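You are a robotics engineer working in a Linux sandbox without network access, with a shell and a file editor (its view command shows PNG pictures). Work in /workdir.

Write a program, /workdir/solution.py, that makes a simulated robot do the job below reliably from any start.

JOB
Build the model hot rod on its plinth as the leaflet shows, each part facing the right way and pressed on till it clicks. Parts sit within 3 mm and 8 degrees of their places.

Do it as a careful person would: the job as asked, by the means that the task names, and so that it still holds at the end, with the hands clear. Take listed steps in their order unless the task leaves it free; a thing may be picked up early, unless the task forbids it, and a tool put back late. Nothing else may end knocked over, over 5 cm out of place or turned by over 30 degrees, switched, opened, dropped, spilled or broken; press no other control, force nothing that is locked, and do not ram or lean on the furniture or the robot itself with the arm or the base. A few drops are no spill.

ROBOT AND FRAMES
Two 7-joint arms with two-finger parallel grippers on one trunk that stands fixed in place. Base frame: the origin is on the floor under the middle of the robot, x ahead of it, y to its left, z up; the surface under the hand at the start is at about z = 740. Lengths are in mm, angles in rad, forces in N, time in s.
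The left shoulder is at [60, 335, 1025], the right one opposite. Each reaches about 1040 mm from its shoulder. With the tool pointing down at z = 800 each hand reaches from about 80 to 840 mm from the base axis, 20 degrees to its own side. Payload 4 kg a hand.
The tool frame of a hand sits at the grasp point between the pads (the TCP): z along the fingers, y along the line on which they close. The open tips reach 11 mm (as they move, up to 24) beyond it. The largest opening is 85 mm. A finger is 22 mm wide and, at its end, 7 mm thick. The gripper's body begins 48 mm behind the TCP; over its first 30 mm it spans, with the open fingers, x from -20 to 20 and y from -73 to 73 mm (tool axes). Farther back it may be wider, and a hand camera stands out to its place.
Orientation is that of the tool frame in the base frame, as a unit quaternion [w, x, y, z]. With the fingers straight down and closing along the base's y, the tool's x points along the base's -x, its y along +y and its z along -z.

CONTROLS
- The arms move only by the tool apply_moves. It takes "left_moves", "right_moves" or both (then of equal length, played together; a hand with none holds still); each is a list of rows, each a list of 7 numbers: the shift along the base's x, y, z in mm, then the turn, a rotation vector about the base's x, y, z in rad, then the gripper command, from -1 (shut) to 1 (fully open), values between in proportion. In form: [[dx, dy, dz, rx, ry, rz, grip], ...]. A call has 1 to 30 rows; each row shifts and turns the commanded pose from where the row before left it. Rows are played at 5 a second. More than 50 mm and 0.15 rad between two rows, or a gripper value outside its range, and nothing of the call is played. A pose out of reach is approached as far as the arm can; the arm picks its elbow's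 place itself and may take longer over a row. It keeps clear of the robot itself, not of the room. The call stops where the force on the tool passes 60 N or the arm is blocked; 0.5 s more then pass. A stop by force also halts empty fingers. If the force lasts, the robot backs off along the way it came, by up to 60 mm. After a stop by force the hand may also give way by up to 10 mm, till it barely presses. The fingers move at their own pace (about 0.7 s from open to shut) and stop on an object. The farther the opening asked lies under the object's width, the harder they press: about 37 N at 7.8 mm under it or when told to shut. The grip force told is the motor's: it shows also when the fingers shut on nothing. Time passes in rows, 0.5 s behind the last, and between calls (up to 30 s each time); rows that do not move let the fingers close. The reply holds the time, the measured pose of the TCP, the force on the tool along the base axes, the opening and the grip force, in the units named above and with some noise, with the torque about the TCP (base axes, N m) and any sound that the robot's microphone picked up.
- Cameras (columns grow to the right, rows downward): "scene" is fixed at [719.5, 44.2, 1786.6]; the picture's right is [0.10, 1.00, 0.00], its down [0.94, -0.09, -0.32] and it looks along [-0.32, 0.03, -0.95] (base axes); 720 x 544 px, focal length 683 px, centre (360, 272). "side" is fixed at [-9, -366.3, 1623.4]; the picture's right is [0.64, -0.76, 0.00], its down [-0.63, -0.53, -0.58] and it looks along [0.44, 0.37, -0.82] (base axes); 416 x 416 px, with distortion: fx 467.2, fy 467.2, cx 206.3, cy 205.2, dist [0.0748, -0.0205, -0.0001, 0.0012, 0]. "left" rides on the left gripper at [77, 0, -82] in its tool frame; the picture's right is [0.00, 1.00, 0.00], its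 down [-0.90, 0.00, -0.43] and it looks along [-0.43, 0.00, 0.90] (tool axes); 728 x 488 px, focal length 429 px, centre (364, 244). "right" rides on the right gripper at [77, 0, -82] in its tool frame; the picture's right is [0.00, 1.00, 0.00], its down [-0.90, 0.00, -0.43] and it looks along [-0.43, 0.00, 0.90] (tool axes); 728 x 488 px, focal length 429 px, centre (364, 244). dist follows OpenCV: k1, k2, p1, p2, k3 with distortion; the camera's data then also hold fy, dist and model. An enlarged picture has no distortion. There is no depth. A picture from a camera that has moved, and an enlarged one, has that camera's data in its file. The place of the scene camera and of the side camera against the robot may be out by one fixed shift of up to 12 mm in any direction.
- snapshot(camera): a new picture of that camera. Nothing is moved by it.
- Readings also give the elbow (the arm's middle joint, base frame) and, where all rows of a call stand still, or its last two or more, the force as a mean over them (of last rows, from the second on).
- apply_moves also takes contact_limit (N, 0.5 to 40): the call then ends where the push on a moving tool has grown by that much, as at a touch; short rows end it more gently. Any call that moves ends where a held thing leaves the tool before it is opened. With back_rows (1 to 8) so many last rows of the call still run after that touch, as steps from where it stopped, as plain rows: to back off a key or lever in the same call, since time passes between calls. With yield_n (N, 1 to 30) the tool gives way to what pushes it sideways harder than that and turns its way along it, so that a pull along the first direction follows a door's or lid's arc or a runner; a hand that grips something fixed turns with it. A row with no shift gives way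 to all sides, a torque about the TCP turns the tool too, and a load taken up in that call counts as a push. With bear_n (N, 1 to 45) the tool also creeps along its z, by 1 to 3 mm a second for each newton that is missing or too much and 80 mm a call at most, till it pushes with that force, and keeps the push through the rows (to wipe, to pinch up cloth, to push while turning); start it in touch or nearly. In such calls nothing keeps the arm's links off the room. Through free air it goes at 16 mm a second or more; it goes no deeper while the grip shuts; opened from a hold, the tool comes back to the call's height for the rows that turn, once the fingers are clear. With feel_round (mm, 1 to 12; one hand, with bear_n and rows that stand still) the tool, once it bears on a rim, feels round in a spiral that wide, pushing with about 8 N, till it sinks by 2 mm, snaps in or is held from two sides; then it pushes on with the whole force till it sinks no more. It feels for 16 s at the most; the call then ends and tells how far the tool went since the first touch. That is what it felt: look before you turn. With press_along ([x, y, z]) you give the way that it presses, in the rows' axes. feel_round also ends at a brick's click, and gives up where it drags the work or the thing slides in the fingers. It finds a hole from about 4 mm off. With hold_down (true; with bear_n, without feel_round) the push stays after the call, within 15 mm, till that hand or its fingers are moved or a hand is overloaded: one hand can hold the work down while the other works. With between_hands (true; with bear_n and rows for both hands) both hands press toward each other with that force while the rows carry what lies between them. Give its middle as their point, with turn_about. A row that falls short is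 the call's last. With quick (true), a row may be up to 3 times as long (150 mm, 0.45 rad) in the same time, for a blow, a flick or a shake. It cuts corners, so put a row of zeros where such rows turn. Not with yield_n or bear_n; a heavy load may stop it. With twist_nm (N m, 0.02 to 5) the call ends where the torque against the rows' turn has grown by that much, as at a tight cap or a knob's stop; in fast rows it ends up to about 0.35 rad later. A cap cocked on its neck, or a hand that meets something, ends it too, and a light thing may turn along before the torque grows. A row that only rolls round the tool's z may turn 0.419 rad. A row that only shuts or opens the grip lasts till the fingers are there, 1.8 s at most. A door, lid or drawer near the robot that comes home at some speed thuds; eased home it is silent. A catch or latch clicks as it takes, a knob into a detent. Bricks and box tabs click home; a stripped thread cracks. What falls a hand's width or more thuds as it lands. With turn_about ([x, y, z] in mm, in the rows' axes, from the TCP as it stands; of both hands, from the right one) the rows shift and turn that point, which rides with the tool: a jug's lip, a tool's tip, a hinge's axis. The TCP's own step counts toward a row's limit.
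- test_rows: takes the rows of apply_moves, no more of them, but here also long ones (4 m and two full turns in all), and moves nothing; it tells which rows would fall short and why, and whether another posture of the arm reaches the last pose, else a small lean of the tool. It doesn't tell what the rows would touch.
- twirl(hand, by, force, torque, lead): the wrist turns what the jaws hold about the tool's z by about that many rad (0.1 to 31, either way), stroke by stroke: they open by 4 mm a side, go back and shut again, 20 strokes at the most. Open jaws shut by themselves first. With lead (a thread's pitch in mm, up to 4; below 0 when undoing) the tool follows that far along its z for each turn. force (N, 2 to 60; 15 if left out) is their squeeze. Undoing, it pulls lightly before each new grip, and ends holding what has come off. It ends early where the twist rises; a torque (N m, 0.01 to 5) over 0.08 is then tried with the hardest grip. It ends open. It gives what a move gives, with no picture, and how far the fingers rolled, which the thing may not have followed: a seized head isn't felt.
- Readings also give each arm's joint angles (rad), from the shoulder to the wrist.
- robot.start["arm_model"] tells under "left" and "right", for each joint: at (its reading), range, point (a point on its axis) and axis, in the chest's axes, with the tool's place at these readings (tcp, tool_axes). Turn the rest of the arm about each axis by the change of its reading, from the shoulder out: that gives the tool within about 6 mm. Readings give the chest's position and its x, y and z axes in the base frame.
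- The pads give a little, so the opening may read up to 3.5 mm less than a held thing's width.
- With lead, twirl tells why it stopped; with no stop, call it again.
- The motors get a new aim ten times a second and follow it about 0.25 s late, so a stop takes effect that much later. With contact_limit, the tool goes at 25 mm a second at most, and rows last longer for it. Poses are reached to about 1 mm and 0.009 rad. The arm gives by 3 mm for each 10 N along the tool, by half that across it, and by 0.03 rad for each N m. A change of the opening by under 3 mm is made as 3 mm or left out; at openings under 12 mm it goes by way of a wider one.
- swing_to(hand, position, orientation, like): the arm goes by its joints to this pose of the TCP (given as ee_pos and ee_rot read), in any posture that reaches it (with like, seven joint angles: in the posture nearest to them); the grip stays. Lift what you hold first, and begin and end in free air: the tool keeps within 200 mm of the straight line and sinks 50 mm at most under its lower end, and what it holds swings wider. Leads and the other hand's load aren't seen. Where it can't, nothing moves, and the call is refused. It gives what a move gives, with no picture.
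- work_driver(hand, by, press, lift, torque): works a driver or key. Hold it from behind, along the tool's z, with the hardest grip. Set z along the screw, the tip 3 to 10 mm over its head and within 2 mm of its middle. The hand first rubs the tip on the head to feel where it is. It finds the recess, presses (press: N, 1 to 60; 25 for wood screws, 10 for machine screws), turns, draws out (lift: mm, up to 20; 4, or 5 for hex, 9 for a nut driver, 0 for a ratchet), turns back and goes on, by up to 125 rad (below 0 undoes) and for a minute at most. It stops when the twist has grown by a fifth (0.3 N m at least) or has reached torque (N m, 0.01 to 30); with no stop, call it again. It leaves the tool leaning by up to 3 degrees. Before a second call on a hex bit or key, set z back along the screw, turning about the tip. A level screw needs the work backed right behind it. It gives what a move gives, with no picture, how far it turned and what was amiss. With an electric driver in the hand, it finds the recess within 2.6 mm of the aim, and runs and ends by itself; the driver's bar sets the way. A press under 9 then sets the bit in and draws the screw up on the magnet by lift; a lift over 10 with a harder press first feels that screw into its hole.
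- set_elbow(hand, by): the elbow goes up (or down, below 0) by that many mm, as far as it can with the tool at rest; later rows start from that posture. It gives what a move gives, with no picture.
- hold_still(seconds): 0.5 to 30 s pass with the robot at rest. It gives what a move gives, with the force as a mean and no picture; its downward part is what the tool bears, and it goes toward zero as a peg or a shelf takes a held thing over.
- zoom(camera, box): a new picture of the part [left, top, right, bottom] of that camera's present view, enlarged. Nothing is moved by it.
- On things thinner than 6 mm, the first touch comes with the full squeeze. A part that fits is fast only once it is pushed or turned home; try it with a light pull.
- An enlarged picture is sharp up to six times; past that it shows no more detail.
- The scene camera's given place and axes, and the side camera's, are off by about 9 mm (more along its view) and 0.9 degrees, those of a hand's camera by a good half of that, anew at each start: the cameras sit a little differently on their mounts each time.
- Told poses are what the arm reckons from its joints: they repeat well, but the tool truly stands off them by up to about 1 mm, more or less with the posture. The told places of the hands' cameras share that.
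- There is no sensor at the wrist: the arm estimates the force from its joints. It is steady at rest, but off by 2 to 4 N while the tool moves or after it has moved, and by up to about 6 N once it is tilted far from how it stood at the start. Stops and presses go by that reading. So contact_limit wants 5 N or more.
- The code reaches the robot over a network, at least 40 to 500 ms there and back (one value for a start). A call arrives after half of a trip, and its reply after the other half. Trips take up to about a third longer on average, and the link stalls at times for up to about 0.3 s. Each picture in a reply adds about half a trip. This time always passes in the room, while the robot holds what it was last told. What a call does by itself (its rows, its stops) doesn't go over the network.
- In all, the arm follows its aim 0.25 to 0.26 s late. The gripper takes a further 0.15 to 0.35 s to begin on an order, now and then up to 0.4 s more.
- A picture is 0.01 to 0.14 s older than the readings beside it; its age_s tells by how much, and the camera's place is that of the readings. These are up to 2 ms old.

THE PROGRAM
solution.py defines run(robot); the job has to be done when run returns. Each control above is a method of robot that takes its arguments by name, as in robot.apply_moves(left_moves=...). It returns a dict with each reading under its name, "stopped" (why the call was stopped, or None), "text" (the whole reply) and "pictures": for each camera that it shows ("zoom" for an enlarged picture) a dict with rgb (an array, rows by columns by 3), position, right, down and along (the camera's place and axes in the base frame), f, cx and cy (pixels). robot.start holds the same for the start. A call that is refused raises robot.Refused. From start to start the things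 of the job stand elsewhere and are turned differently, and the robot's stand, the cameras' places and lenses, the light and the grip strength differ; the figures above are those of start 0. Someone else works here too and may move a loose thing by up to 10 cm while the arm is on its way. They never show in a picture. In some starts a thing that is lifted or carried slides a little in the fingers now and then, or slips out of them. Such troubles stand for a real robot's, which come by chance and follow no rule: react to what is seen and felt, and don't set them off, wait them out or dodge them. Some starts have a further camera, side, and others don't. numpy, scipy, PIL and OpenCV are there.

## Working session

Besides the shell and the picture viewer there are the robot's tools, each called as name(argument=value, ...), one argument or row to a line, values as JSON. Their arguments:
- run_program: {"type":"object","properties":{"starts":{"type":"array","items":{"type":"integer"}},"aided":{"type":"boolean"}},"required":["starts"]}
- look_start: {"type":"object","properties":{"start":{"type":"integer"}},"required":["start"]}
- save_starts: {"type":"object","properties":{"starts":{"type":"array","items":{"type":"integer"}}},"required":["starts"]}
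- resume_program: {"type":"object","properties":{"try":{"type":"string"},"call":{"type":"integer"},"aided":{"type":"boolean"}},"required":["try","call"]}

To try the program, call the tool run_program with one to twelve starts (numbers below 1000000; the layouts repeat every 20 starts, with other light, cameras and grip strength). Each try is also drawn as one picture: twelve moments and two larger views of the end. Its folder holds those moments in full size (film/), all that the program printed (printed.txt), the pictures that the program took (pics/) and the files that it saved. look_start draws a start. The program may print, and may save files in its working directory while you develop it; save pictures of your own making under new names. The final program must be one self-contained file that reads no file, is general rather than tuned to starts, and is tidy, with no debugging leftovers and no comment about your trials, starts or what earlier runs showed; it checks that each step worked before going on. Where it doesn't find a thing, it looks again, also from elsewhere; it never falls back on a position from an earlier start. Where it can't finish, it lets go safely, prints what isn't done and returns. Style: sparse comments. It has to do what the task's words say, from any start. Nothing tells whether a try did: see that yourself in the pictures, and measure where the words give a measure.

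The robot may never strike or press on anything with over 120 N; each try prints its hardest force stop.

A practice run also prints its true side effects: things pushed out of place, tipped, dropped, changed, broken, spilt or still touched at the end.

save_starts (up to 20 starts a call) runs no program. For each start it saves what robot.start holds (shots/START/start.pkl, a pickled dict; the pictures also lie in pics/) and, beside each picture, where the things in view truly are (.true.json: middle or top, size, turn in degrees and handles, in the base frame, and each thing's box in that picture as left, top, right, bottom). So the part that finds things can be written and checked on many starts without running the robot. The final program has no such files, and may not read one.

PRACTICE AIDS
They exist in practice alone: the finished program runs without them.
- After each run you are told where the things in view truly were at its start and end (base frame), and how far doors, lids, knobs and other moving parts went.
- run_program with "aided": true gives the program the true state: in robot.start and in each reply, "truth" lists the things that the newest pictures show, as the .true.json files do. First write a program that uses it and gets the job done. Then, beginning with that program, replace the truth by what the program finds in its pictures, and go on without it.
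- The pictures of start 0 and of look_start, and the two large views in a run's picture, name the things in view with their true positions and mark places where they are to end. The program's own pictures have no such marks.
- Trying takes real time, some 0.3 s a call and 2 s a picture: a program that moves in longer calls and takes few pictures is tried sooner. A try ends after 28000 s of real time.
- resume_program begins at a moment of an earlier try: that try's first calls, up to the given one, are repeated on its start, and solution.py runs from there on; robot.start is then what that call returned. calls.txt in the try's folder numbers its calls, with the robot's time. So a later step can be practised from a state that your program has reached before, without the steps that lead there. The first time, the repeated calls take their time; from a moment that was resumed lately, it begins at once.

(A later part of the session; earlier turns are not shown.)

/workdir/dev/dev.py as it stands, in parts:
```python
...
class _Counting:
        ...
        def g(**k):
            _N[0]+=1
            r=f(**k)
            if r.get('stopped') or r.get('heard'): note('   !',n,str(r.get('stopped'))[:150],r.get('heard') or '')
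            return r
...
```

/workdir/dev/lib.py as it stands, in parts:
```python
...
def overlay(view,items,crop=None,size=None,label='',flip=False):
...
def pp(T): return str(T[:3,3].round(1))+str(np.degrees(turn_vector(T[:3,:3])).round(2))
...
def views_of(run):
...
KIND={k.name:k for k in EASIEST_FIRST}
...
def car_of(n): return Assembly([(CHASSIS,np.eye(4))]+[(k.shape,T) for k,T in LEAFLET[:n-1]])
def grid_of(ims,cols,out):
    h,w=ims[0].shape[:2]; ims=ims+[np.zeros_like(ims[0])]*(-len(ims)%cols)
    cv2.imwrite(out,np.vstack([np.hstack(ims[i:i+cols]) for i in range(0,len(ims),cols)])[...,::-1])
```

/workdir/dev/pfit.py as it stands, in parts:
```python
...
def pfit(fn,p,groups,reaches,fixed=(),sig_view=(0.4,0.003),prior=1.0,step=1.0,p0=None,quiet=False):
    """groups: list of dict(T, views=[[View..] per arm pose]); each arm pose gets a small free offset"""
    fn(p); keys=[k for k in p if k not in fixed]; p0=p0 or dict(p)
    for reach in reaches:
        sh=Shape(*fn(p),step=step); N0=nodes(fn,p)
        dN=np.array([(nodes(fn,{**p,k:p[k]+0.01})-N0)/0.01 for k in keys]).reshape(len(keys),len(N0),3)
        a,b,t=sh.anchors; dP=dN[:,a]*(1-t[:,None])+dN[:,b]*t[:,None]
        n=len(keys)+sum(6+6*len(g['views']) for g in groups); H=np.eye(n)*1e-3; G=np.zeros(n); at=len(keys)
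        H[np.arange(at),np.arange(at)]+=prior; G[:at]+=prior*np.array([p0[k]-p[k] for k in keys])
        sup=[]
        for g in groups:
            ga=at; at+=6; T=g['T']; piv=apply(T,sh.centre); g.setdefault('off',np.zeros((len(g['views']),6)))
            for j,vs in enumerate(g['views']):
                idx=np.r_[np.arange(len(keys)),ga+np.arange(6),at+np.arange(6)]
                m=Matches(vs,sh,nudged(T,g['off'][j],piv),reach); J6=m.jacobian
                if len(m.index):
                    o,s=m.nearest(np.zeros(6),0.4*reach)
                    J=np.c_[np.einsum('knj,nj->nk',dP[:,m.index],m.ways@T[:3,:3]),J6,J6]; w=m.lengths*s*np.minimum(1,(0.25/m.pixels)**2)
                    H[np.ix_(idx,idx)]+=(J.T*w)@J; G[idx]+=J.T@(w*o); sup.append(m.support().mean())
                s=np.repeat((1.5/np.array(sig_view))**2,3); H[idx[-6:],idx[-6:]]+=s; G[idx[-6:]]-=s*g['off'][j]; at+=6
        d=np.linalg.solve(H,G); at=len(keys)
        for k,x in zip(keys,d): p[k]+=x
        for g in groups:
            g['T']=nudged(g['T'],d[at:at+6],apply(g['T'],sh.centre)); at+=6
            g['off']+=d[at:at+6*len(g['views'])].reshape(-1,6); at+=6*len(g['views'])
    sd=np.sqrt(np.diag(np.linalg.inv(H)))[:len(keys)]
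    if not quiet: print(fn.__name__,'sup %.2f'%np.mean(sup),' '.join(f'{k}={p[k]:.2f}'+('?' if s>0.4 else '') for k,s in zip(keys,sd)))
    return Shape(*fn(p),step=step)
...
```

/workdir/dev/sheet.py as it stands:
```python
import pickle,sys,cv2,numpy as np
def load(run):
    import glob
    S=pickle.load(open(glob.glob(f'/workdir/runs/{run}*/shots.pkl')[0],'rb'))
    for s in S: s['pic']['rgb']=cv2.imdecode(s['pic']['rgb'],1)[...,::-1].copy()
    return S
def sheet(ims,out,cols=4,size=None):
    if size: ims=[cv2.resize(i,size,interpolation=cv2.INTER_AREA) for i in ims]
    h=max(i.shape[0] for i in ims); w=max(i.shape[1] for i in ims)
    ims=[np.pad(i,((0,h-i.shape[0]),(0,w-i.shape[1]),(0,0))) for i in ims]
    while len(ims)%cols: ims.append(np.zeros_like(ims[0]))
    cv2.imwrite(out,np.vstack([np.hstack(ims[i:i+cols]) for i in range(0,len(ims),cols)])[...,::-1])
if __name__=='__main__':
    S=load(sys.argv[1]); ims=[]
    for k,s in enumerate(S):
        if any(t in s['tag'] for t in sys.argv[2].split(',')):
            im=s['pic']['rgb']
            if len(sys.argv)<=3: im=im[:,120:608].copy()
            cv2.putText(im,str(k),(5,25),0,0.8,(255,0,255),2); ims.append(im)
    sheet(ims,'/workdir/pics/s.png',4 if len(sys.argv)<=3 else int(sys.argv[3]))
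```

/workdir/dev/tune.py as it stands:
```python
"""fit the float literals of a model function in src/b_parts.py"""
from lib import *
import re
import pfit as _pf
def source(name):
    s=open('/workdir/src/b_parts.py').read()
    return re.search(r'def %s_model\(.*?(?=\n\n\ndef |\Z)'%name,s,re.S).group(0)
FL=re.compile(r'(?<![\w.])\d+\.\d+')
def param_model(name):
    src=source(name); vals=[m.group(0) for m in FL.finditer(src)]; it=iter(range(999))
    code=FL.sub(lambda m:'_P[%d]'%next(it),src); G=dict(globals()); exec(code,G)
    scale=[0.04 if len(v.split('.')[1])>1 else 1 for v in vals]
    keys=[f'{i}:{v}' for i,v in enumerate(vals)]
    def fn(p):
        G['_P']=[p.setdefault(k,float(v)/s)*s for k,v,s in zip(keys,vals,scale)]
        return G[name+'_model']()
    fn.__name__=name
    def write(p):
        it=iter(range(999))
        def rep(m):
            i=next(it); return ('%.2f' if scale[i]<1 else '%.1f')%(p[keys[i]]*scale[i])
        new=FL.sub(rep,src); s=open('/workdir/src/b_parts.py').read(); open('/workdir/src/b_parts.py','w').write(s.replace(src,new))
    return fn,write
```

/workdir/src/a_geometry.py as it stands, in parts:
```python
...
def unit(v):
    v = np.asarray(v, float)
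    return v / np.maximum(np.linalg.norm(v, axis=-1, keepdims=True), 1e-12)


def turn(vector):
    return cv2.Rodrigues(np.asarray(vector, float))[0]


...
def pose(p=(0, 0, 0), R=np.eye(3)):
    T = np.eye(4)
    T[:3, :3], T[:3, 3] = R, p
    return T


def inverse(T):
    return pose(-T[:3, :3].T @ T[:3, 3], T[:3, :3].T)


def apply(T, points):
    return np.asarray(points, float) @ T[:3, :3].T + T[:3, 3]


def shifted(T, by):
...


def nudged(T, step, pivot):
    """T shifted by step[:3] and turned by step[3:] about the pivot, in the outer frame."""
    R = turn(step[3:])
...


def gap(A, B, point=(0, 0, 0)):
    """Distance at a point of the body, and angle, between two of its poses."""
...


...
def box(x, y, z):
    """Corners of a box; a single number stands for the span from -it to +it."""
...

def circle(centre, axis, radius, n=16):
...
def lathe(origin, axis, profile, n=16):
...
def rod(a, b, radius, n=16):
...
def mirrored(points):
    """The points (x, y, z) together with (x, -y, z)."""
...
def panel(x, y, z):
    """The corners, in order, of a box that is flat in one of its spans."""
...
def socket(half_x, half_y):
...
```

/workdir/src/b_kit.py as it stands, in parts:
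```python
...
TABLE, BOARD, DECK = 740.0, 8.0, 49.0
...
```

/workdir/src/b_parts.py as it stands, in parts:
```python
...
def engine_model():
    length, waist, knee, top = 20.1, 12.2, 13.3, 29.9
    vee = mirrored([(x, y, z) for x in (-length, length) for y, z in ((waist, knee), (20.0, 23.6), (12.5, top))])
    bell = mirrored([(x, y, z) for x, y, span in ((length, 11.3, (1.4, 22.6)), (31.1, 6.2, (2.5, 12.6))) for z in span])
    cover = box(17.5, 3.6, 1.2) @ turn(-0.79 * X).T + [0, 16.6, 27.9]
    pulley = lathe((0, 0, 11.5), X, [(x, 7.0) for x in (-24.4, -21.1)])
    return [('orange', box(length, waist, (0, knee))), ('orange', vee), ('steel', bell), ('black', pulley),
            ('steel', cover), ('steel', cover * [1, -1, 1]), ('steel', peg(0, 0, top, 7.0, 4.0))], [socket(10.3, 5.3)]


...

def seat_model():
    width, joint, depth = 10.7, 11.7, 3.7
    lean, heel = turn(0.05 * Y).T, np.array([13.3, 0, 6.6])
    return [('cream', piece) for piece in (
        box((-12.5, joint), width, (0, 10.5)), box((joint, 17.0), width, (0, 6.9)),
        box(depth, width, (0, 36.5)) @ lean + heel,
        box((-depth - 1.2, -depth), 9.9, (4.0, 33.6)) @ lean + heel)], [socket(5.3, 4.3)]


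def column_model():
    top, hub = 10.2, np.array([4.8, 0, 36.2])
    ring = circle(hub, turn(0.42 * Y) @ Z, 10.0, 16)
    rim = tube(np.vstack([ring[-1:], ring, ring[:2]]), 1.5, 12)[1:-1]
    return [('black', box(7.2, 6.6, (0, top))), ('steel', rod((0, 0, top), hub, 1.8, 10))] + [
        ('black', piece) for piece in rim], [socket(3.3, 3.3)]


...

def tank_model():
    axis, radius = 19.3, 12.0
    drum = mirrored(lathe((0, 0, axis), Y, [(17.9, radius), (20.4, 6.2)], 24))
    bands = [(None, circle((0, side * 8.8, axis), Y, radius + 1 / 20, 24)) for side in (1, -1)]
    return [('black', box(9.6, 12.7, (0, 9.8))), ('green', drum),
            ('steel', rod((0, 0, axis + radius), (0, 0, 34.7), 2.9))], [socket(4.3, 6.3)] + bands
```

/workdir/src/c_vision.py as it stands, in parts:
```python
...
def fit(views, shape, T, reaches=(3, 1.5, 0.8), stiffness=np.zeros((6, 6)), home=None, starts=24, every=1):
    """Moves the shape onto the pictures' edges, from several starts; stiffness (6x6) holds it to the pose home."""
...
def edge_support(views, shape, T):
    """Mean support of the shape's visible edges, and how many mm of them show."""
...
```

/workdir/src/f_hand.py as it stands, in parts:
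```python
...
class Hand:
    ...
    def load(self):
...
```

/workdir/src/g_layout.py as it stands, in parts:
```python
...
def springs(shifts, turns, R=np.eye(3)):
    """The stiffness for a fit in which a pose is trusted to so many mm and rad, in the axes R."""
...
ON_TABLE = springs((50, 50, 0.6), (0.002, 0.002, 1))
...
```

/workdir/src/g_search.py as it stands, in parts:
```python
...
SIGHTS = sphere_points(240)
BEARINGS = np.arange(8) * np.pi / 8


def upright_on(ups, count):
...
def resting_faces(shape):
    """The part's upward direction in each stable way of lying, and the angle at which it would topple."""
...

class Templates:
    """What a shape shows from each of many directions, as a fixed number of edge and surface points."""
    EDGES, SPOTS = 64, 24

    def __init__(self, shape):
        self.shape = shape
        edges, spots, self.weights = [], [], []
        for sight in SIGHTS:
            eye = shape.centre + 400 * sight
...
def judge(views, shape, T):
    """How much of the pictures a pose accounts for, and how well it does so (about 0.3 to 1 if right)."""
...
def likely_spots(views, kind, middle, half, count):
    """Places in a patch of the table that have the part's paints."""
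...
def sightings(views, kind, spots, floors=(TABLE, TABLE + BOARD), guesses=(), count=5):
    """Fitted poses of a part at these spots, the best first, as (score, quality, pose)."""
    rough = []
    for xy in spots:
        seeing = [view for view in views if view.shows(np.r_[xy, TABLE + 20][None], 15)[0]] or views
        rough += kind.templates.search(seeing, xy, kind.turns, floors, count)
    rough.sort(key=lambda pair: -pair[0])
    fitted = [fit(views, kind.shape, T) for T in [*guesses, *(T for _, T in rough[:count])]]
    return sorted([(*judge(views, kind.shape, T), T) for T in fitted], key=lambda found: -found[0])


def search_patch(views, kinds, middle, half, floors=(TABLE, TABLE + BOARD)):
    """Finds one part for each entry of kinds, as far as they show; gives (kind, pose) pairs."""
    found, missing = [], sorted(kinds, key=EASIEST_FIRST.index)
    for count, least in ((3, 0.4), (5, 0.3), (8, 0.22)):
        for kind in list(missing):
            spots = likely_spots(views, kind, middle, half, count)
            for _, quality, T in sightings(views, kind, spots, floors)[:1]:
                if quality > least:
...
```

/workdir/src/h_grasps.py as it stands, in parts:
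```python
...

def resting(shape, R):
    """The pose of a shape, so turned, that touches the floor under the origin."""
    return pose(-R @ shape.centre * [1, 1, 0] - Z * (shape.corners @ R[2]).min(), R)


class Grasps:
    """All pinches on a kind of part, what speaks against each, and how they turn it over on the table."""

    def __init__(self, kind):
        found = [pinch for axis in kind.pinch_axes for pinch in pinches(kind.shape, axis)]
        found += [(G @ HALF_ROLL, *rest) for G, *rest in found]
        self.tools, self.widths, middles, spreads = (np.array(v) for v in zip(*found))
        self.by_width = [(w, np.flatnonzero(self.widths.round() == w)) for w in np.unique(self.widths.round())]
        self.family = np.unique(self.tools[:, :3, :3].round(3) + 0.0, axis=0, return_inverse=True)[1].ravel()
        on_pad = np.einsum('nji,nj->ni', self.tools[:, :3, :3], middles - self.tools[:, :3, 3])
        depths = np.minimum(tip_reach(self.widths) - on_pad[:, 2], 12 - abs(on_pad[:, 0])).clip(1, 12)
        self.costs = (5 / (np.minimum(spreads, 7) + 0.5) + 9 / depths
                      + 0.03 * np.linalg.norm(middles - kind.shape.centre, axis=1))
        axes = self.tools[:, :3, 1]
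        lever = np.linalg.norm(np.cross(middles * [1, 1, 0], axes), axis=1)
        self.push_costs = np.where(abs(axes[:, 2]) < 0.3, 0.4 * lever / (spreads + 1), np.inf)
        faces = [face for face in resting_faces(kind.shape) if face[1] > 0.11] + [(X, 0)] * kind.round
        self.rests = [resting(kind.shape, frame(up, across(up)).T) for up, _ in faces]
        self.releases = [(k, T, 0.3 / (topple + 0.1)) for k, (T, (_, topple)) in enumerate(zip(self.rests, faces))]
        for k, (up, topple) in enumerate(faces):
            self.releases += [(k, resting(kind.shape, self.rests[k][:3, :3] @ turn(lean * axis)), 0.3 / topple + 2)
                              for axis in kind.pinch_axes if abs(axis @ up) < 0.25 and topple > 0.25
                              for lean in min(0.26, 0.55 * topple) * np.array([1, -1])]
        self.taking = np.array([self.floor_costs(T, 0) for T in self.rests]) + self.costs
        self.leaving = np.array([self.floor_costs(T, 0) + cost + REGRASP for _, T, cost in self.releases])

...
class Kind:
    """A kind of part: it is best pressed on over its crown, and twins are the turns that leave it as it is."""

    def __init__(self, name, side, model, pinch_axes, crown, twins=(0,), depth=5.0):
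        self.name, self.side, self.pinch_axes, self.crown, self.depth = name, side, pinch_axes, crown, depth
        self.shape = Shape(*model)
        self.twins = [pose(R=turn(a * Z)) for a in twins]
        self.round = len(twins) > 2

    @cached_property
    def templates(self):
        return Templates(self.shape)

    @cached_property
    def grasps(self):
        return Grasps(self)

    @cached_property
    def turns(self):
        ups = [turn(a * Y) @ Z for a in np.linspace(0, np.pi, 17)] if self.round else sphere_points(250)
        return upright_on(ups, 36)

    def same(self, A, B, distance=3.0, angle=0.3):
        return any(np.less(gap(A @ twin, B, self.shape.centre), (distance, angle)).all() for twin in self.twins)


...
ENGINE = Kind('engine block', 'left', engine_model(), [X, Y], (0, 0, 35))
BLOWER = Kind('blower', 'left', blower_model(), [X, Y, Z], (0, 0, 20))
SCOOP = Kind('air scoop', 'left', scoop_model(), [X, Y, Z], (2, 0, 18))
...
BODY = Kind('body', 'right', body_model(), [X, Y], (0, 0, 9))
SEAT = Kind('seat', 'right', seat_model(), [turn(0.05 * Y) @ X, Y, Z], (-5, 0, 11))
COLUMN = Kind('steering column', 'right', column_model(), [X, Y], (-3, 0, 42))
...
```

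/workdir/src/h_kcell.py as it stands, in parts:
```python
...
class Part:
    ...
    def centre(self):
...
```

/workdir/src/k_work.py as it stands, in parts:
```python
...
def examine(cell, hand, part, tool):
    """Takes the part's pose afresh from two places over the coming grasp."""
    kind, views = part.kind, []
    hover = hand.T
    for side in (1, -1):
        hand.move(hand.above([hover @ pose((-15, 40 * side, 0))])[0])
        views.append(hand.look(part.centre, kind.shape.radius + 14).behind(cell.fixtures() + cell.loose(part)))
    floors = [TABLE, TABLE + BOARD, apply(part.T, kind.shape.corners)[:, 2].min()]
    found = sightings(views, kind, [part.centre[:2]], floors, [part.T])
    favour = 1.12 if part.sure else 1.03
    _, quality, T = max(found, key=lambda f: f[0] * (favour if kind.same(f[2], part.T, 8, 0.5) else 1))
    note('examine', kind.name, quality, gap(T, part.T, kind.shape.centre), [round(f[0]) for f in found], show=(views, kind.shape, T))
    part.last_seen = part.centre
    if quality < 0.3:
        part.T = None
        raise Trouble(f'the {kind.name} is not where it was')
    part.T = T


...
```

```bash
cd /workdir && python3 - <<'E'
def sub(p,a,b):
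    s=open(p).read(); assert a in s,(p,a); open(p,'w').write(s.replace(a,b))
sub('src/g_search.py','''class Templates:''','''def resting(shape, R):
    """The pose of a shape, so turned, that touches the floor under the origin."""
    return pose(-R @ shape.centre * [1, 1, 0] - Z * (shape.corners @ R[2]).min(), R)


def laid_down(kind, T, floors):
    """The stable pose on one of the floors that is nearest to T."""
    up = max((T[:3, :3] @ up for up, _ in kind.faces), key=lambda up: up[2])
    lying = resting(kind.shape, turn(unit(np.cross(up, Z)) * np.arccos(min(up[2], 1))) @ T[:3, :3])
    x, y, z = apply(T, kind.shape.centre) - apply(lying, kind.shape.centre)
    return shifted(lying, (x, y, min(floors, key=lambda floor: abs(floor - z))))


class Templates:''')
sub('src/h_grasps.py','''def resting(shape, R):
    """The pose of a shape, so turned, that touches the floor under the origin."""
    return pose(-R @ shape.centre * [1, 1, 0] - Z * (shape.corners @ R[2]).min(), R)


''','')
sub('src/h_grasps.py','''[face for face in resting_faces(kind.shape) if''','''[face for face in kind.faces if''')
sub('src/h_grasps.py','''    @cached_property
    def templates(self):''','''    @cached_property
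    def faces(self):
        return resting_faces(self.shape)

    @cached_property
    def templates(self):''')
sub('src/g_search.py','''    fitted = [fit(views, kind.shape, T) for T in [*guesses, *(T for _, T in rough[:count])]]
    return sorted([(*judge(views, kind.shape, T), T) for T in fitted], key=lambda found: -found[0])
''','''    fitted = [fit(views, kind.shape, T) for T in [*guesses, *(T for _, T in rough[:count])]]
    found, tried = [(*judge(views, kind.shape, T), T) for T in fitted], []
    for T in [*guesses, *fitted]:
        lying = laid_down(kind, T, floors)
        if gap(lying, T)[1] < 0.5 and not any(kind.same(lying, other, 1.0, 0.04) for other in tried):
            tried.append(lying)
            T = fit(views, kind.shape, lying, stiffness=LYING)
            score, quality = judge(views, kind.shape, T)
            found.append((1.12 * score, quality, T))
    return sorted(found, key=lambda found: -found[0])
''')
sub('src/g_search.py','''BEARINGS = np.arange(8) * np.pi / 8
''','''BEARINGS = np.arange(8) * np.pi / 8
LYING = springs((50, 50, 1.2), (0.018, 0.018, 5))
''')
sub('src/k_work.py','''    floors = [TABLE, TABLE + BOARD, apply(part.T, kind.shape.corners)[:, 2].min()]
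    found = sightings(views, kind, [part.centre[:2]], floors, [part.T])
''','''    lowest = apply(part.T, kind.shape.corners)[:, 2].min()
    floors = [TABLE, TABLE + BOARD] + [lowest] * int(lowest > TABLE + BOARD + 4)
    spots = [part.centre[:2], *likely_spots(views, kind, part.centre[:2], (27, 27), 1)]
    found = sightings(views, kind, spots, floors, [part.T])
''')
E
cat > /tmp/t1.py <<'E'
import sys; sys.path.insert(0,'/workdir/dev')
from lib import *
for run in ('020','022'):
  get,R,F=views_of(run)
  for tag,ks,name,T0,line in F:
    if tag!='examine' or (run=='020' and ks[0]>105): continue
    kind=KIND[name]; views=[get(k) for k in ks]; t=time.time()
    c=apply(T0,kind.shape.centre)[:2]
    found=sightings(views,kind,[c,*likely_spots(views,kind,c,(27,27),1)],[740,748],[T0])
    s,q,T=found[0]; L=laid_down(kind,T,[740,748])
    print(ks[0],name,'q%.2f'%q,[round(f[0]) for f in found[:5]],'to old',np.round(gap(T,T0,kind.shape.centre),2),'to rest',np.round(gap(T,L,kind.shape.centre),3),T[2,:3],'%.1fs'%(time.time()-t))
E
python3 /tmp/t1.py
```

```text
0 headlamp bar q0.71 [195, 175, 174, 169, 121] to old [0.14 0.  ] to rest [0.04 0.  ] [1. 0. 0.] 0.8s
3 headlamp bar q0.66 [145, 138, 60, 60, 59] to old [0.03 0.  ] to rest [1.51 0.03] [0.02 0.02 1.  ] 0.5s
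10 radiator q0.88 [229, 229, 229, 210, 210] to old [1.01 0.01] to rest [0.1 0. ] [ 1.  0. -0.] 0.6s
13 radiator q0.65 [196, 186, 185, 119, 117] to old [1.16 0.  ] to rest [0.26 0.  ] [-0. -0.  1.] 0.7s
20 radiator q0.70 [240, 216, 208, 207, 205] to old [2.45 0.16] to rest [0.04 0.  ] [-1. -0. -0.] 0.7s
22 radiator q0.59 [202, 201, 188, 188, 188] to old [1.45 0.02] to rest [0.09 0.  ] [-1. -0. -0.] 0.7s
29 body q0.69 [778, 774, 689, 687, 493] to old [0.13 0.  ] to rest [1.02 0.  ] [-0. -0.  1.] 1.5s
36 steering column q0.90 [201, 201, 200, 130, 117] to old [0.02 0.  ] to rest [1.98 0.27] [ 0.02  0.99 -0.14] 0.8s
40 steering column q0.72 [173, 160, 154, 138, 118] to old [19.19  2.91] to rest [0.02 0.  ] [ 1.   -0.   -0.04] 0.5s
46 steering column q0.80 [188, 188, 188, 187, 187] to old [0.01 0.  ] to rest [1.5  0.01] [ 1.   -0.   -0.04] 0.5s
49 steering column q0.76 [204, 184, 184, 182, 115] to old [0.9  0.02] to rest [0.17 0.  ] [ 1.    0.   -0.04] 0.5s
56 seat q0.64 [229, 214, 214, 182, 182] to old [0.17 0.04] to rest [0.04 0.  ] [-1.   -0.    0.04] 0.7s
60 seat q0.66 [173, 173, 161, 106, 106] to old [0.13 0.  ] to rest [1.13 0.05] [ 0.05 -0.    1.  ] 0.5s
67 seat q0.76 [233, 211, 209, 194, 193] to old [0.32 0.02] to rest [0.23 0.  ] [-0.  1. -0.] 0.4s
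70 seat q0.72 [188, 176, 154, 107, 107] to old [0.14 0.01] to rest [0.14 0.06] [0.06 0.01 1.  ] 0.5s
77 windscreen q0.85 [298, 297, 296, 274, 270] to old [4.38 0.42] to rest [0.46 0.  ] [ 0.99  0.   -0.16] 0.7s
81 windscreen q0.97 [333, 327, 305, 301, 293] to old [6.99 0.29] to rest [0.34 0.  ] [ 0.99 -0.   -0.16] 0.7s
83 windscreen q0.81 [296, 296, 293, 276, 276] to old [3.46 0.22] to rest [0.08 0.  ] [ 0.99 -0.   -0.16] 0.6s
85 windscreen q0.96 [327, 323, 303, 299, 298] to old [4.63 0.32] to rest [0. 0.] [ 0.99  0.   -0.16] 0.5s
89 windscreen q0.75 [232, 215, 202, 188, 145] to old [8.8  3.12] to rest [0.1 0. ] [0. 0. 1.] 0.5s
102 windscreen q0.76 [234, 227, 218, 218, 213] to old [1.23 0.28] to rest [0.04 0.  ] [0. 0. 1.] 0.5s
9 windscreen q0.94 [328, 327, 327, 294, 293] to old [2.35 0.21] to rest [0.47 0.  ] [ 0.99 -0.   -0.16] 0.5s
11 windscreen q0.85 [308, 306, 287, 287, 285] to old [2.11 0.15] to rest [0.29 0.01] [ 0.99 -0.   -0.16] 0.5s
13 windscreen q0.94 [327, 327, 282, 282, 280] to old [1.57 0.41] to rest [0.38 0.  ] [ 0.99 -0.   -0.16] 0.5s
```

```bash
cd /workdir && python3 - <<'E'
p='dev/pfit.py'; s=open(p).read()
s=s.replace("""            for j,vs in enumerate(g['views']):
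""","""            if g.get('up') is not None:
                w=np.cross(T[:3,:3]@g['up'],Z); i=ga+np.array([3,4]); H[i,i]+=1e7; G[i]+=1e7*w[:2]
            for j,vs in enumerate(g['views']):
""")
open(p,'w').write(s)
E
cat > dev/retune.py <<'E'
# retune.py model kindname runs [write]
import sys; sys.path.insert(0,'/workdir/dev')
from lib import *
from tune import *; from pfit import pfit
fn,write=param_model(sys.argv[1]); kind=KIND[sys.argv[2]]; groups=[]
for run in sys.argv[3].split(','):
  for d in sorted(glob.glob(f'/workdir/runs/{run}*')):
    get,R,F=views_of(os.path.basename(d))
    for tag,ks,name,T,line in F:
        if name!=kind.name or tag not in os.environ.get('TAGS','examine view').split(): continue
        vs=[get(k) for k in ks]; L=laid_down(kind,T,[740,748]); up=None
        if tag!='hold' and gap(L,T)[1]<0.12 and abs(L[2,:3]).max()>0.99999: up=L[2,:3].round(); T=fit(vs,kind.shape,L,stiffness=springs((50,50,2),(0.001,0.001,5)))
        else: T=fit(vs,kind.shape,T)
        if judge(vs,kind.shape,T)[1]>0.45: groups.append(dict(T=T,views=[[v] for v in vs],up=up))
print(len(groups),'groups',sum(g['up'] is not None for g in groups),'level')
N=int(os.environ.get('N',24)); groups=[groups[i] for i in np.unique(np.linspace(0,len(groups)-1,N).astype(int))]
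p={}; fn(p); fixed=[k for k in p if k.split(':')[0] in os.environ.get('FIX','').split()]
sh=pfit(fn,p,groups,(2,1.5,1.2,1,0.8,0.8,0.6,0.6),fixed=fixed,sig_view=(0.25,0.001))
ims=[overlay(g['views'][0][0],[(sh,nudged(g['T'],g['off'][0],apply(g['T'],sh.centre)))],1.15,400,str(g['views'][0][0].number)) for g in groups]
grid_of([ims[i] for i in np.unique(np.linspace(0,len(ims)-1,8).astype(int))],4,'/workdir/pics/w1.png')
if len(sys.argv)>4: write(p)
E
TAGS="examine hold" python3 dev/retune.py seat seat 020
```

```text
11 groups 3 level
seat sup 0.62 0:10.7=10.72 1:11.7=11.70? 2:3.7=3.59 3:0.05=0.41 4:13.3=13.13? 5:6.6=6.71? 6:12.5=12.53? 7:10.5=9.93 8:17.0=17.20? 9:6.9=7.23? 10:36.5=36.14? 11:1.2=0.99 12:9.9=9.72 13:4.0=4.20? 14:33.6=33.87? 15:5.3=5.30? 16:4.3=4.30?
```

View /workdir/pics/w1.png

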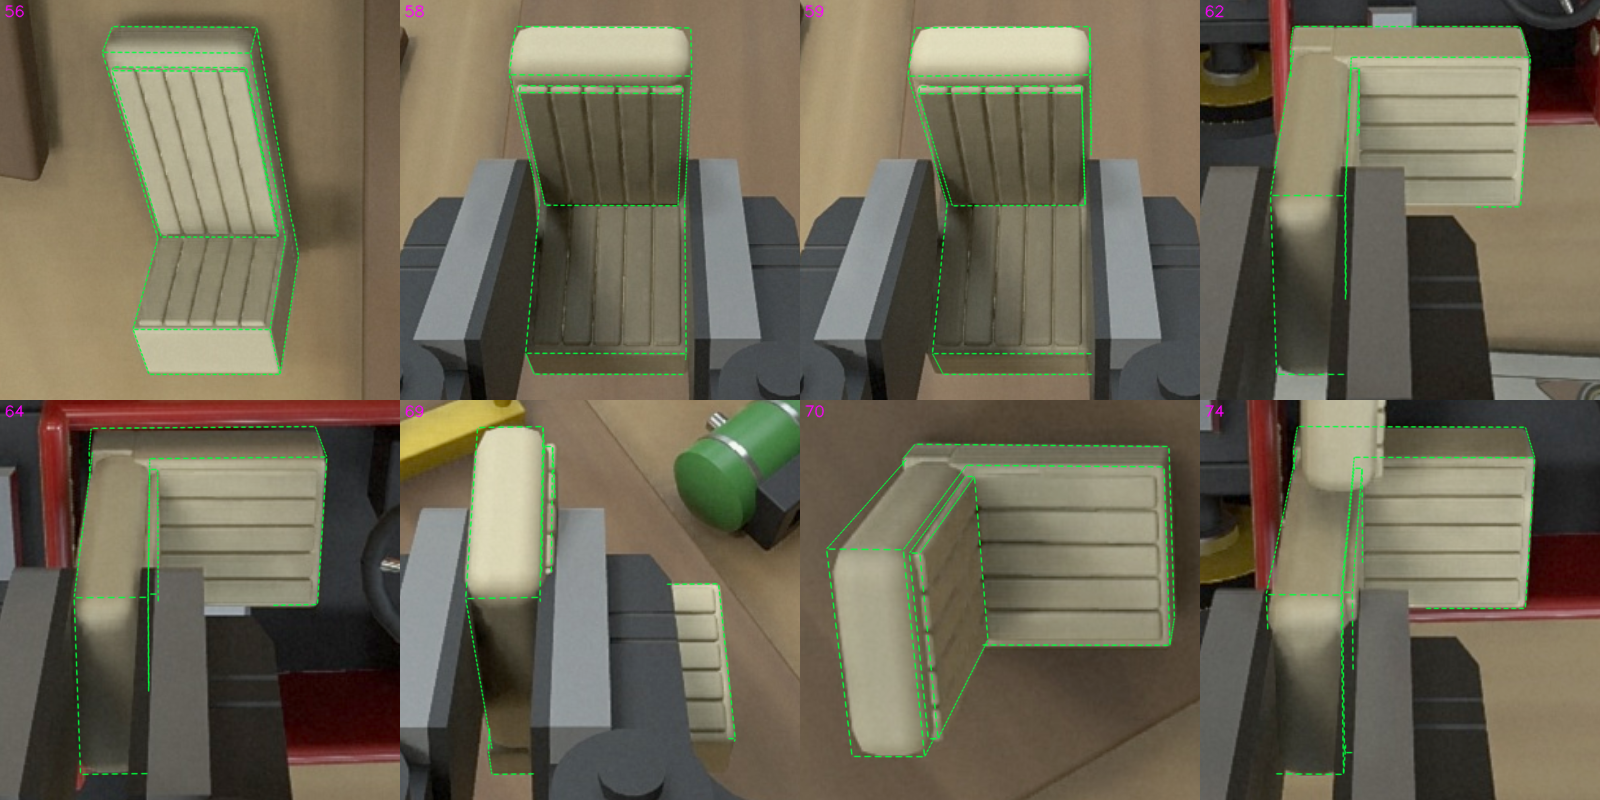

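```bash
cd /workdir && ls runs/020_start0 | head -30; python3 - <<'E'
import json,glob
for j in sorted(glob.glob('/workdir/shots/*/pics/000_scene.true.json'))[:20]:
    for t in json.load(open(j))['things']:
        if 'seat' in t['name'] or 'column' in t['name'] or 'engine' in t['name']: print(t['name'],t.get('size'),end='; ')
    break
E
```

```text
calls.txt
film
film.png
fits.pkl
log.txt
pics
printed.txt
solution.py
state_m10.pkl
state_m11.pkl
state_m12.pkl
state_m13.pkl
state_m14.pkl
state_m15.pkl
views.pkl
engine block [56.0, 42.0, 36.0]; bucket seat [30.0, 22.0, 44.0]; bucket seat [30.0, 22.0, 44.0]; steering column [23.0, 23.0, 43.0]; 
```

```bash
cd /workdir && python3 - <<'E'
def sub(p,a,b):
    s=open(p).read(); assert a in s,(p,a); open(p,'w').write(s.replace(a,b))
p='src/b_parts.py'; s=open(p).read()
a=s.index('def seat_model'); b=s.index('def column_model')
s=s[:a]+'''def seat_model():
    width, front, back, rear, cushion, edge = 10.8, -12.4, 9.7, 17.0, 10.0, 1.5
    ball = np.vstack([circle(edge * np.sin(a) * X, X, edge * np.cos(a), 12) for a in np.radians([-90, -60, -30, 0, 30, 60, 90])])
    rest = (box((back + edge, rear - edge), width - edge, (7, 43.2 - edge))[:, None] + ball).reshape(-1, 3)
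    seams = [(None, panel((front + 1, back - 1), (y, y + 4), (cushion, cushion))) for y in (-6, 2)]
    return [('cream', piece) for piece in (
        box((front, 11.7), width, (0, cushion)), box((11, rear), width, (0, 7.2)), rest,
        box((back - 0.8, back), 9.7, (cushion, 40.5)))], [socket(5.3, 4.3)] + seams


'''+s[b:]
open(p,'w').write(s)
sub('src/h_grasps.py',"[turn(0.05 * Y) @ X, Y, Z]","[X, Y, Z]")
sub('src/b_parts.py',"(20.0, 23.6)","(21.0, 24.2)")
E
TAGS="examine hold" python3 dev/retune.py seat seat 020; cp pics/w1.png pics/w2.png; TAGS="examine hold MOUNTED" python3 dev/retune.py engine 'engine block' 012,013,014,015,016,017,018,019; python3 -c "
import cv2,numpy as np
cv2.imwrite('/workdir/pics/w1.png',np.vstack([cv2.imread('/workdir/pics/w2.png')[:800],cv2.imread('/workdir/pics/w1.png')[:400]]))"
```

```text
11 groups 4 level
seat sup 0.70 0:10.8=10.84 1:12.4=12.52? 2:9.7=9.58? 3:17.0=17.23? 4:10.0=9.97 5:1.5=2.24 6:43.2=43.50 7:11.7=11.70? 8:7.2=6.81? 9:0.8=0.87 10:9.7=9.77 11:40.5=40.76 12:5.3=5.30? 13:4.3=4.30?Traceback (most recent call last):
  File "/workdir/dev/retune.py", line 8, in <module>
    get,R,F=views_of(os.path.basename(d))
            ~~~~~~~~^^^^^^^^^^^^^^^^^^^^^
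  File "/workdir/dev/lib.py", line 93, in views_of
    d=glob.glob(f'/workdir/runs/{run}*')[0]; R=_all(d+'/views.pkl'); cache={}
                                               ~~~~^^^^^^^^^^^^^^^^
  File "/workdir/dev/lib.py", line 88, in _all
    with open(f,'rb') as h:
         ~~~~^^^^^^^^
FileNotFoundError: [Errno 2] No such file or directory: '/workdir/runs/016_start0/views.pkl'
```

```bash
cd /workdir && sed -i "s|R=_all(d+'/views.pkl'); cache|R=_all(d+'/views.pkl') if os.path.exists(d+'/views.pkl') else []; cache|" dev/lib.py && TAGS="examine hold" python3 dev/retune.py seat seat 020 w; cp pics/w1.png pics/w2.png; TAGS="examine hold MOUNTED" python3 dev/retune.py engine 'engine block' 012,013,014,015,016,017,018,019; python3 -c "
import cv2,numpy as np
cv2.imwrite('/workdir/pics/w1.png',np.vstack([cv2.imread('/workdir/pics/w2.png')[400:800],cv2.imread('/workdir/pics/w1.png')[:800]]))"
```

```text
11 groups 4 level
seat sup 0.70 0:10.8=10.84 1:12.4=12.52? 2:9.7=9.58? 3:17.0=17.23? 4:10.0=9.97 5:1.5=2.24 6:43.2=43.50 7:11.7=11.70? 8:7.2=6.81? 9:0.8=0.87 10:9.7=9.77 11:40.5=40.76 12:5.3=5.30? 13:4.3=4.30?
5 groups 3 level
engine sup 0.66 0:20.1=20.00 1:12.2=11.98 2:13.3=15.00? 3:29.9=30.08 4:21.0=20.35 5:24.2=23.39? 6:12.5=12.00 7:11.3=11.37? 8:1.4=1.40? 9:22.6=22.60? 10:31.1=30.74? 11:6.2=6.12 12:2.5=2.50? 13:12.6=12.31? 14:17.5=17.49 15:3.6=3.35 16:1.2=1.05 17:0.79=18.20? 18:16.6=16.77 19:27.9=27.56 20:11.5=12.32? 21:7.0=6.79 22:24.4=24.42 23:21.1=21.08 24:7.0=6.93 25:4.0=4.01 26:10.3=10.30? 27:5.3=5.30?
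```

View /workdir/pics/w1.png

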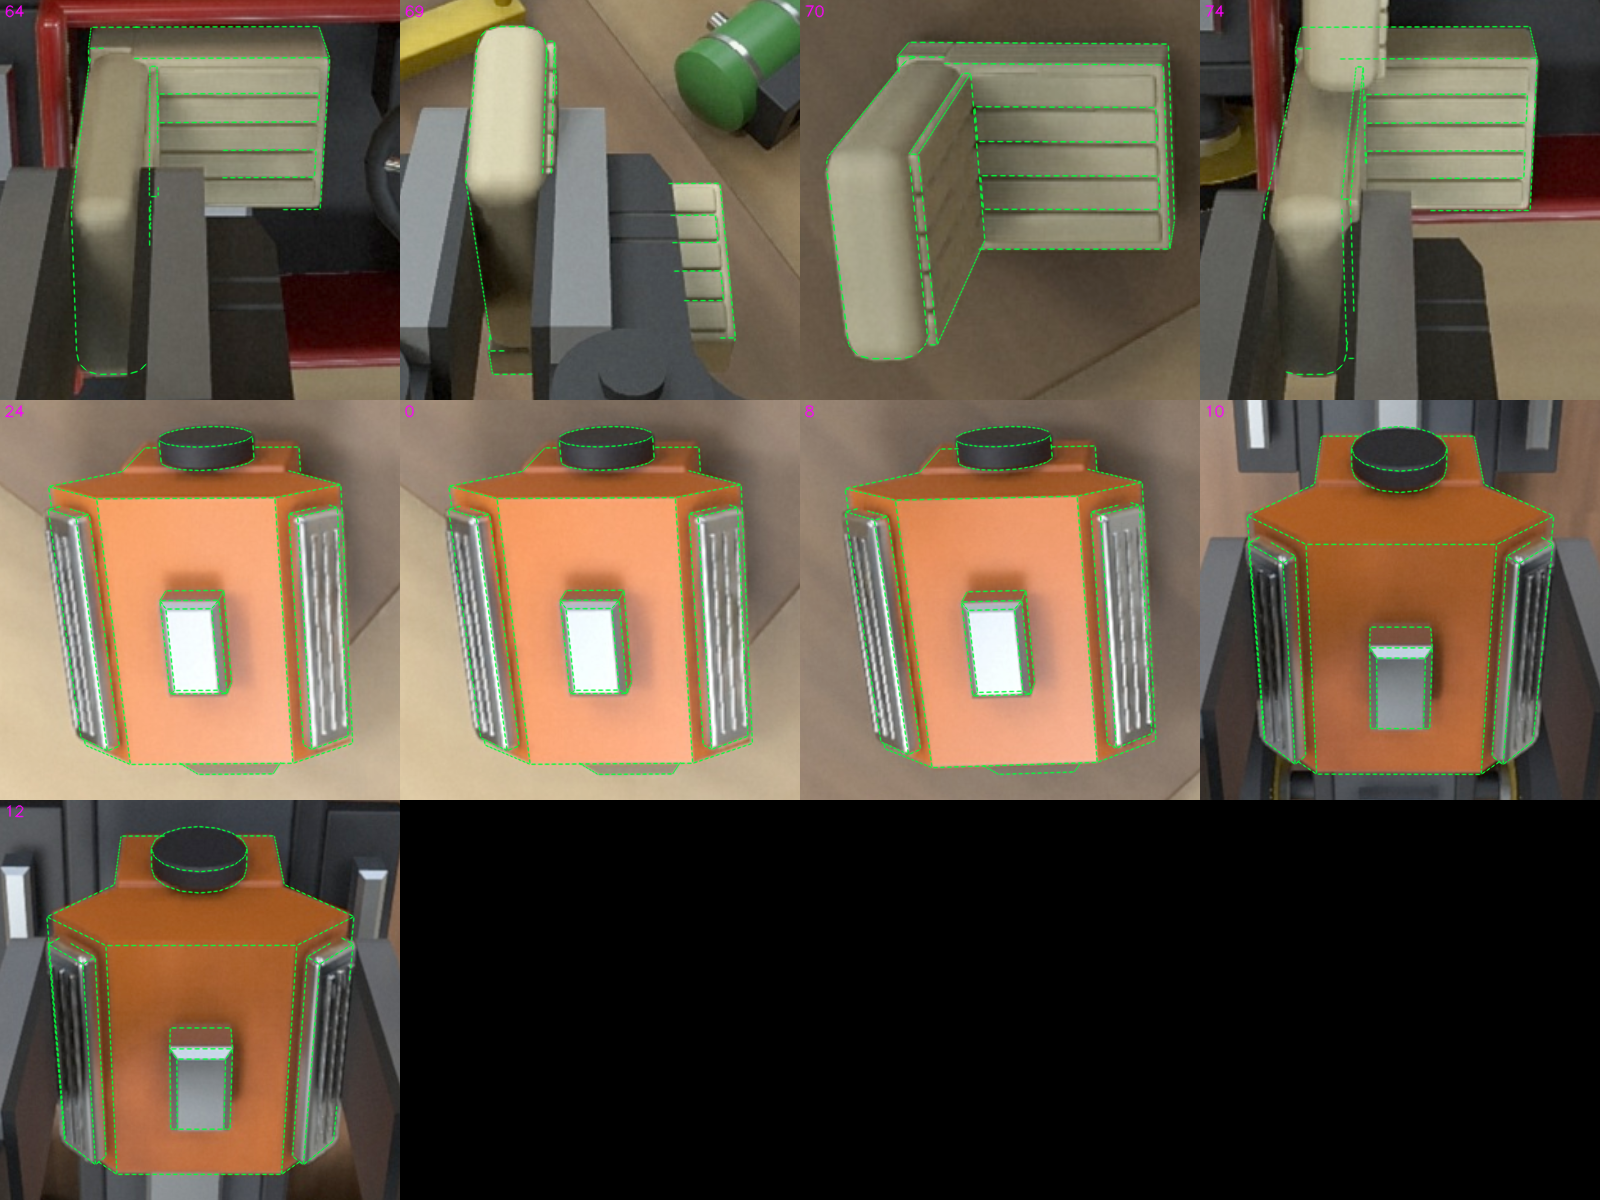

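```bash
cd /workdir && TAGS="examine hold MOUNTED" python3 dev/retune.py engine 'engine block' 012,013,014,015,016,017,018,019 w >/dev/null; TAGS="examine hold" python3 dev/retune.py tank tank 020 w; cp pics/w1.png pics/w2.png; TAGS="examine hold" python3 dev/retune.py roll_bar 'roll bar' 020 w; python3 -c "
import cv2,numpy as np
cv2.imwrite('/workdir/pics/w1.png',cv2.resize(np.vstack([cv2.imread('/workdir/pics/w2.png')[:800],cv2.imread('/workdir/pics/w1.png')[:800]]),None,fx=.75,fy=.75,interpolation=cv2.INTER_AREA))";  TAGS="examine hold MOUNTED" python3 -c "
import sys,shutil; shutil.copy('/workdir/pics/w1.png','/workdir/pics/w3.png')"; for a in "column:steering column" "radiator:radiator" "lamps:headlamp bar" "body:body"; do TAGS="examine hold" python3 dev/retune.py ${a%%:*} "${a##*:}" 018,019,020; done
```

```text
4 groups 1 level
tank sup 0.70 0:19.3=19.52 1:12.0=11.97 2:17.9=18.08 3:20.4=20.55 4:6.2=5.88? 5:8.8=8.93 6:9.6=9.70 7:12.7=12.82 8:9.8=9.87 9:34.7=34.62 10:2.9=3.03 11:4.3=4.30? 12:6.3=6.30?
19 groups 11 level
roll_bar sup 0.77 0:8.1=8.48 1:20.0=20.06 2:61.6=62.03 3:9.0=8.62 4:35.6=35.92 5:2.6=2.52 6:6.0=5.89 7:24.0=23.86 8:2.2=2.16 9:2.8=2.80? 10:10.3=10.30?
8 groups 0 level
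column sup 0.71 0:10.2=10.38 1:4.8=4.69 2:36.2=36.66 3:0.42=10.92 4:10.0=10.01 5:1.5=1.43 6:7.2=7.23 7:6.6=6.83 8:1.8=1.75 9:3.3=3.30? 10:3.3=3.30?
10 groups 3 level
radiator sup 0.65 0:5.9=6.03 1:16.9=16.95 2:41.6=41.95 3:33.6=34.06 4:14.1=14.09 5:38.6=38.95 6:5.0=5.07? 7:13.0=13.14 8:8.0=7.13 9:36.0=33.98 10:44.3=44.65 11:2.4=2.35 12:2.8=2.75? 13:8.4=8.42?
5 groups 2 level
lamps sup 0.66 0:22.0=22.05 1:0.5=0.17 2:10.1=9.82 3:15.8=15.64 4:5.0=5.17 5:6.9=7.05 6:2.1=2.17? 7:6.7=6.56 8:2.4=2.19? 9:5.3=5.38 10:5.8=5.49 11:2.0=2.03 12:5.7=5.72 13:10.7=10.66 14:11.6=11.52 15:1.3=1.47 16:2.9=2.90? 17:6.3=6.30?
3 groups 1 level
body sup 0.68 0:37.5=36.14? 1:24.9=25.58 2:35.5=35.47? 3:38.0=38.39? 4:25.5=25.59 5:28.7=28.04 6:8.7=7.72 7:30.4=30.57 8:28.1=28.47 9:15.4=14.54 10:12.6=12.54 11:5.0=5.00 12:4.0=4.04 13:34.0=36.01? 14:16.0=16.58? 15:12.6=12.59 16:3.0=3.11 17:3.0=3.14 18:32.0=31.60? 19:2.5=2.03 20:12.4=12.02 21:14.3=14.30? 22:8.3=8.30?
```

View /workdir/pics/w3.png

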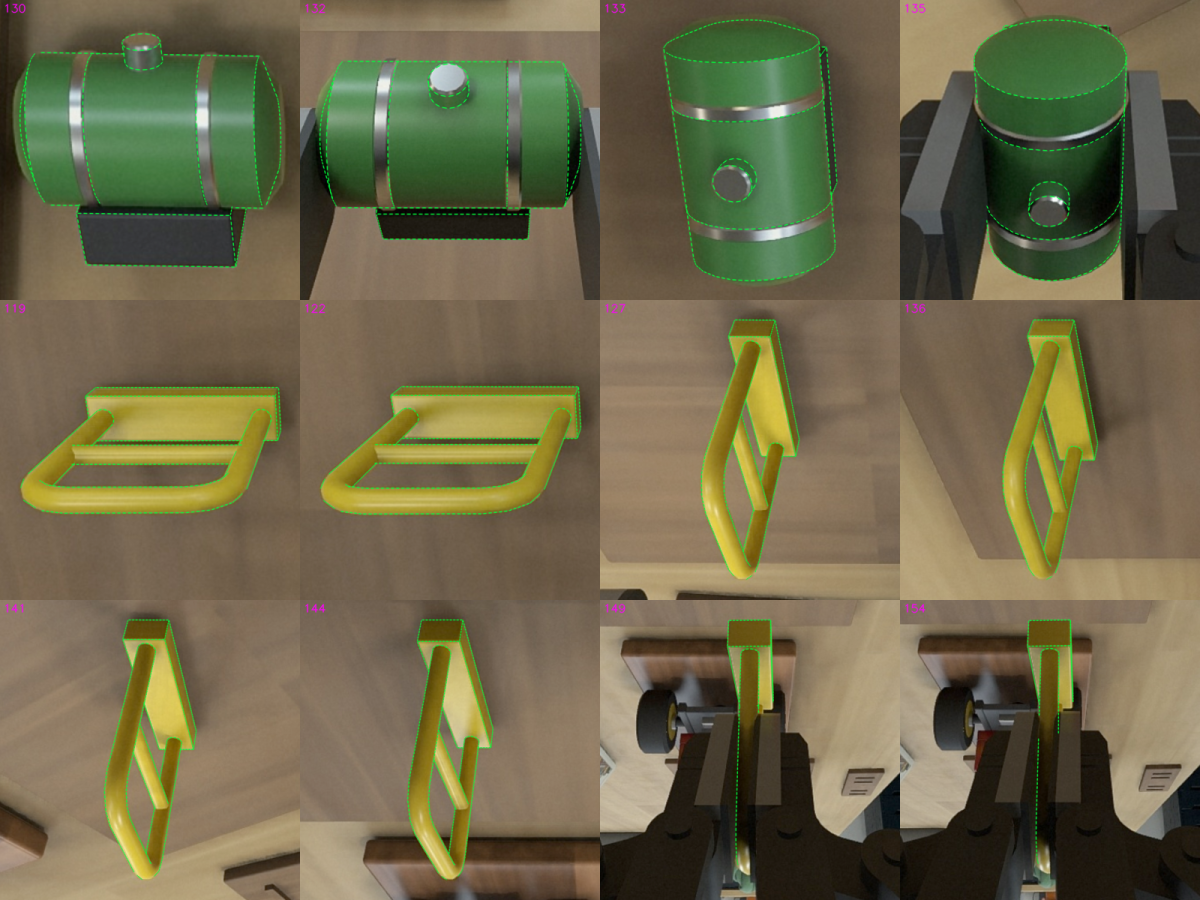

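```bash
cd /workdir && for a in "column:steering column" "radiator:radiator" "lamps:headlamp bar"; do TAGS="examine hold" python3 dev/retune.py ${a%%:*} "${a##*:}" 018,019,020 w >/dev/null; done
python3 - <<'E'
p='src/b_parts.py'; s=open(p).read()
a=s.index('def tank_model')
s=s[:a]+'''def tank_model():
    axis, radius = 19.5, 12.0
    drum = mirrored(lathe((0, 0, axis), Y, [(18.1, radius), (20.2, 7.9), (21.2, 3.0)], 24))
    bands = [(None, circle((0, side * y, axis), Y, radius + 1 / 20, 24)) for side in (1, -1) for y in (8.9, 11.1)]
    return [('black', box(9.7, 12.8, (0, 9.9))), ('green', drum),
            ('steel', rod((0, 0, axis + radius), (0, 0, 34.6), 3.0))], [socket(4.3, 6.3)] + bands
'''
open(p,'w').write(s)
E
cat > /tmp/b1.py <<'E'
import sys; sys.path.insert(0,'/workdir/dev')
from lib import *
from tune import *; from pfit import pfit
get,R,F=views_of('021'); V=[get(k) for k in range(20,27)]
P=pose((518,67,740),turn(np.radians(-92)*Z)); car=car_of(12)
P=fit(V,car,P,(5,3,1.5,0.8),ON_TABLE)
for v in V:
    T=fit([v],car,P,(2,1,0.6),springs(1.5,0.003)); print(v.number,(inverse(P)@T)[:3,3],edge_support([v],car,T)[0]); v.T=P@inverse(T)@v.T
fn,write=param_model('body'); p={}
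g=dict(T=P@pose((26,0,49)),views=[[v] for v in V],up=Z)
sh=pfit(fn,p,[g],(2,1.5,1.2,1,0.8,0.8,0.6,0.6),sig_view=(0.1,0.001))
print(pp(inverse(P)@g['T']))
ims=[overlay(v,[(sh,g['T'])],1.1,560,str(v.number)) for v in V]
grid_of([ims[i] for i in (0,1,2,3,4,5)],3,'/workdir/pics/w1.png')
E
python3 /tmp/b1.py
```

```text
20 [ 0.15  0.65 -0.38] 0.5480085699510141
21 [-0.51  0.28 -0.66] 0.5511847799765051
22 [-0.98 -0.43 -0.29] 0.5016905340379615
23 [ 0.36 -0.17 -0.74] 0.48550453343318994
24 [-0.25  0.23 -1.27] 0.5290801001870966
25 [-0.27 -0.69 -0.75] 0.5643772349031366
26 [-0.52  0.59 -0.9 ] 0.5746788079785435
body sup 0.55 0:37.5=37.10 1:24.9=25.57 2:35.5=35.38 3:38.0=38.42 4:25.5=25.58 5:28.7=28.71 6:8.7=8.81 7:30.4=30.77 8:28.1=28.58 9:15.4=15.37 10:12.6=12.61 11:5.0=5.64 12:4.0=4.01 13:34.0=32.53 14:16.0=16.49 15:12.6=12.69 16:3.0=3.04 17:3.0=2.99 18:32.0=31.51 19:2.5=2.91 20:12.4=12.12 21:14.3=14.30? 22:8.3=8.30?
[25.5  0.1 48.6][ 0.02 -0.08  0.14]
```

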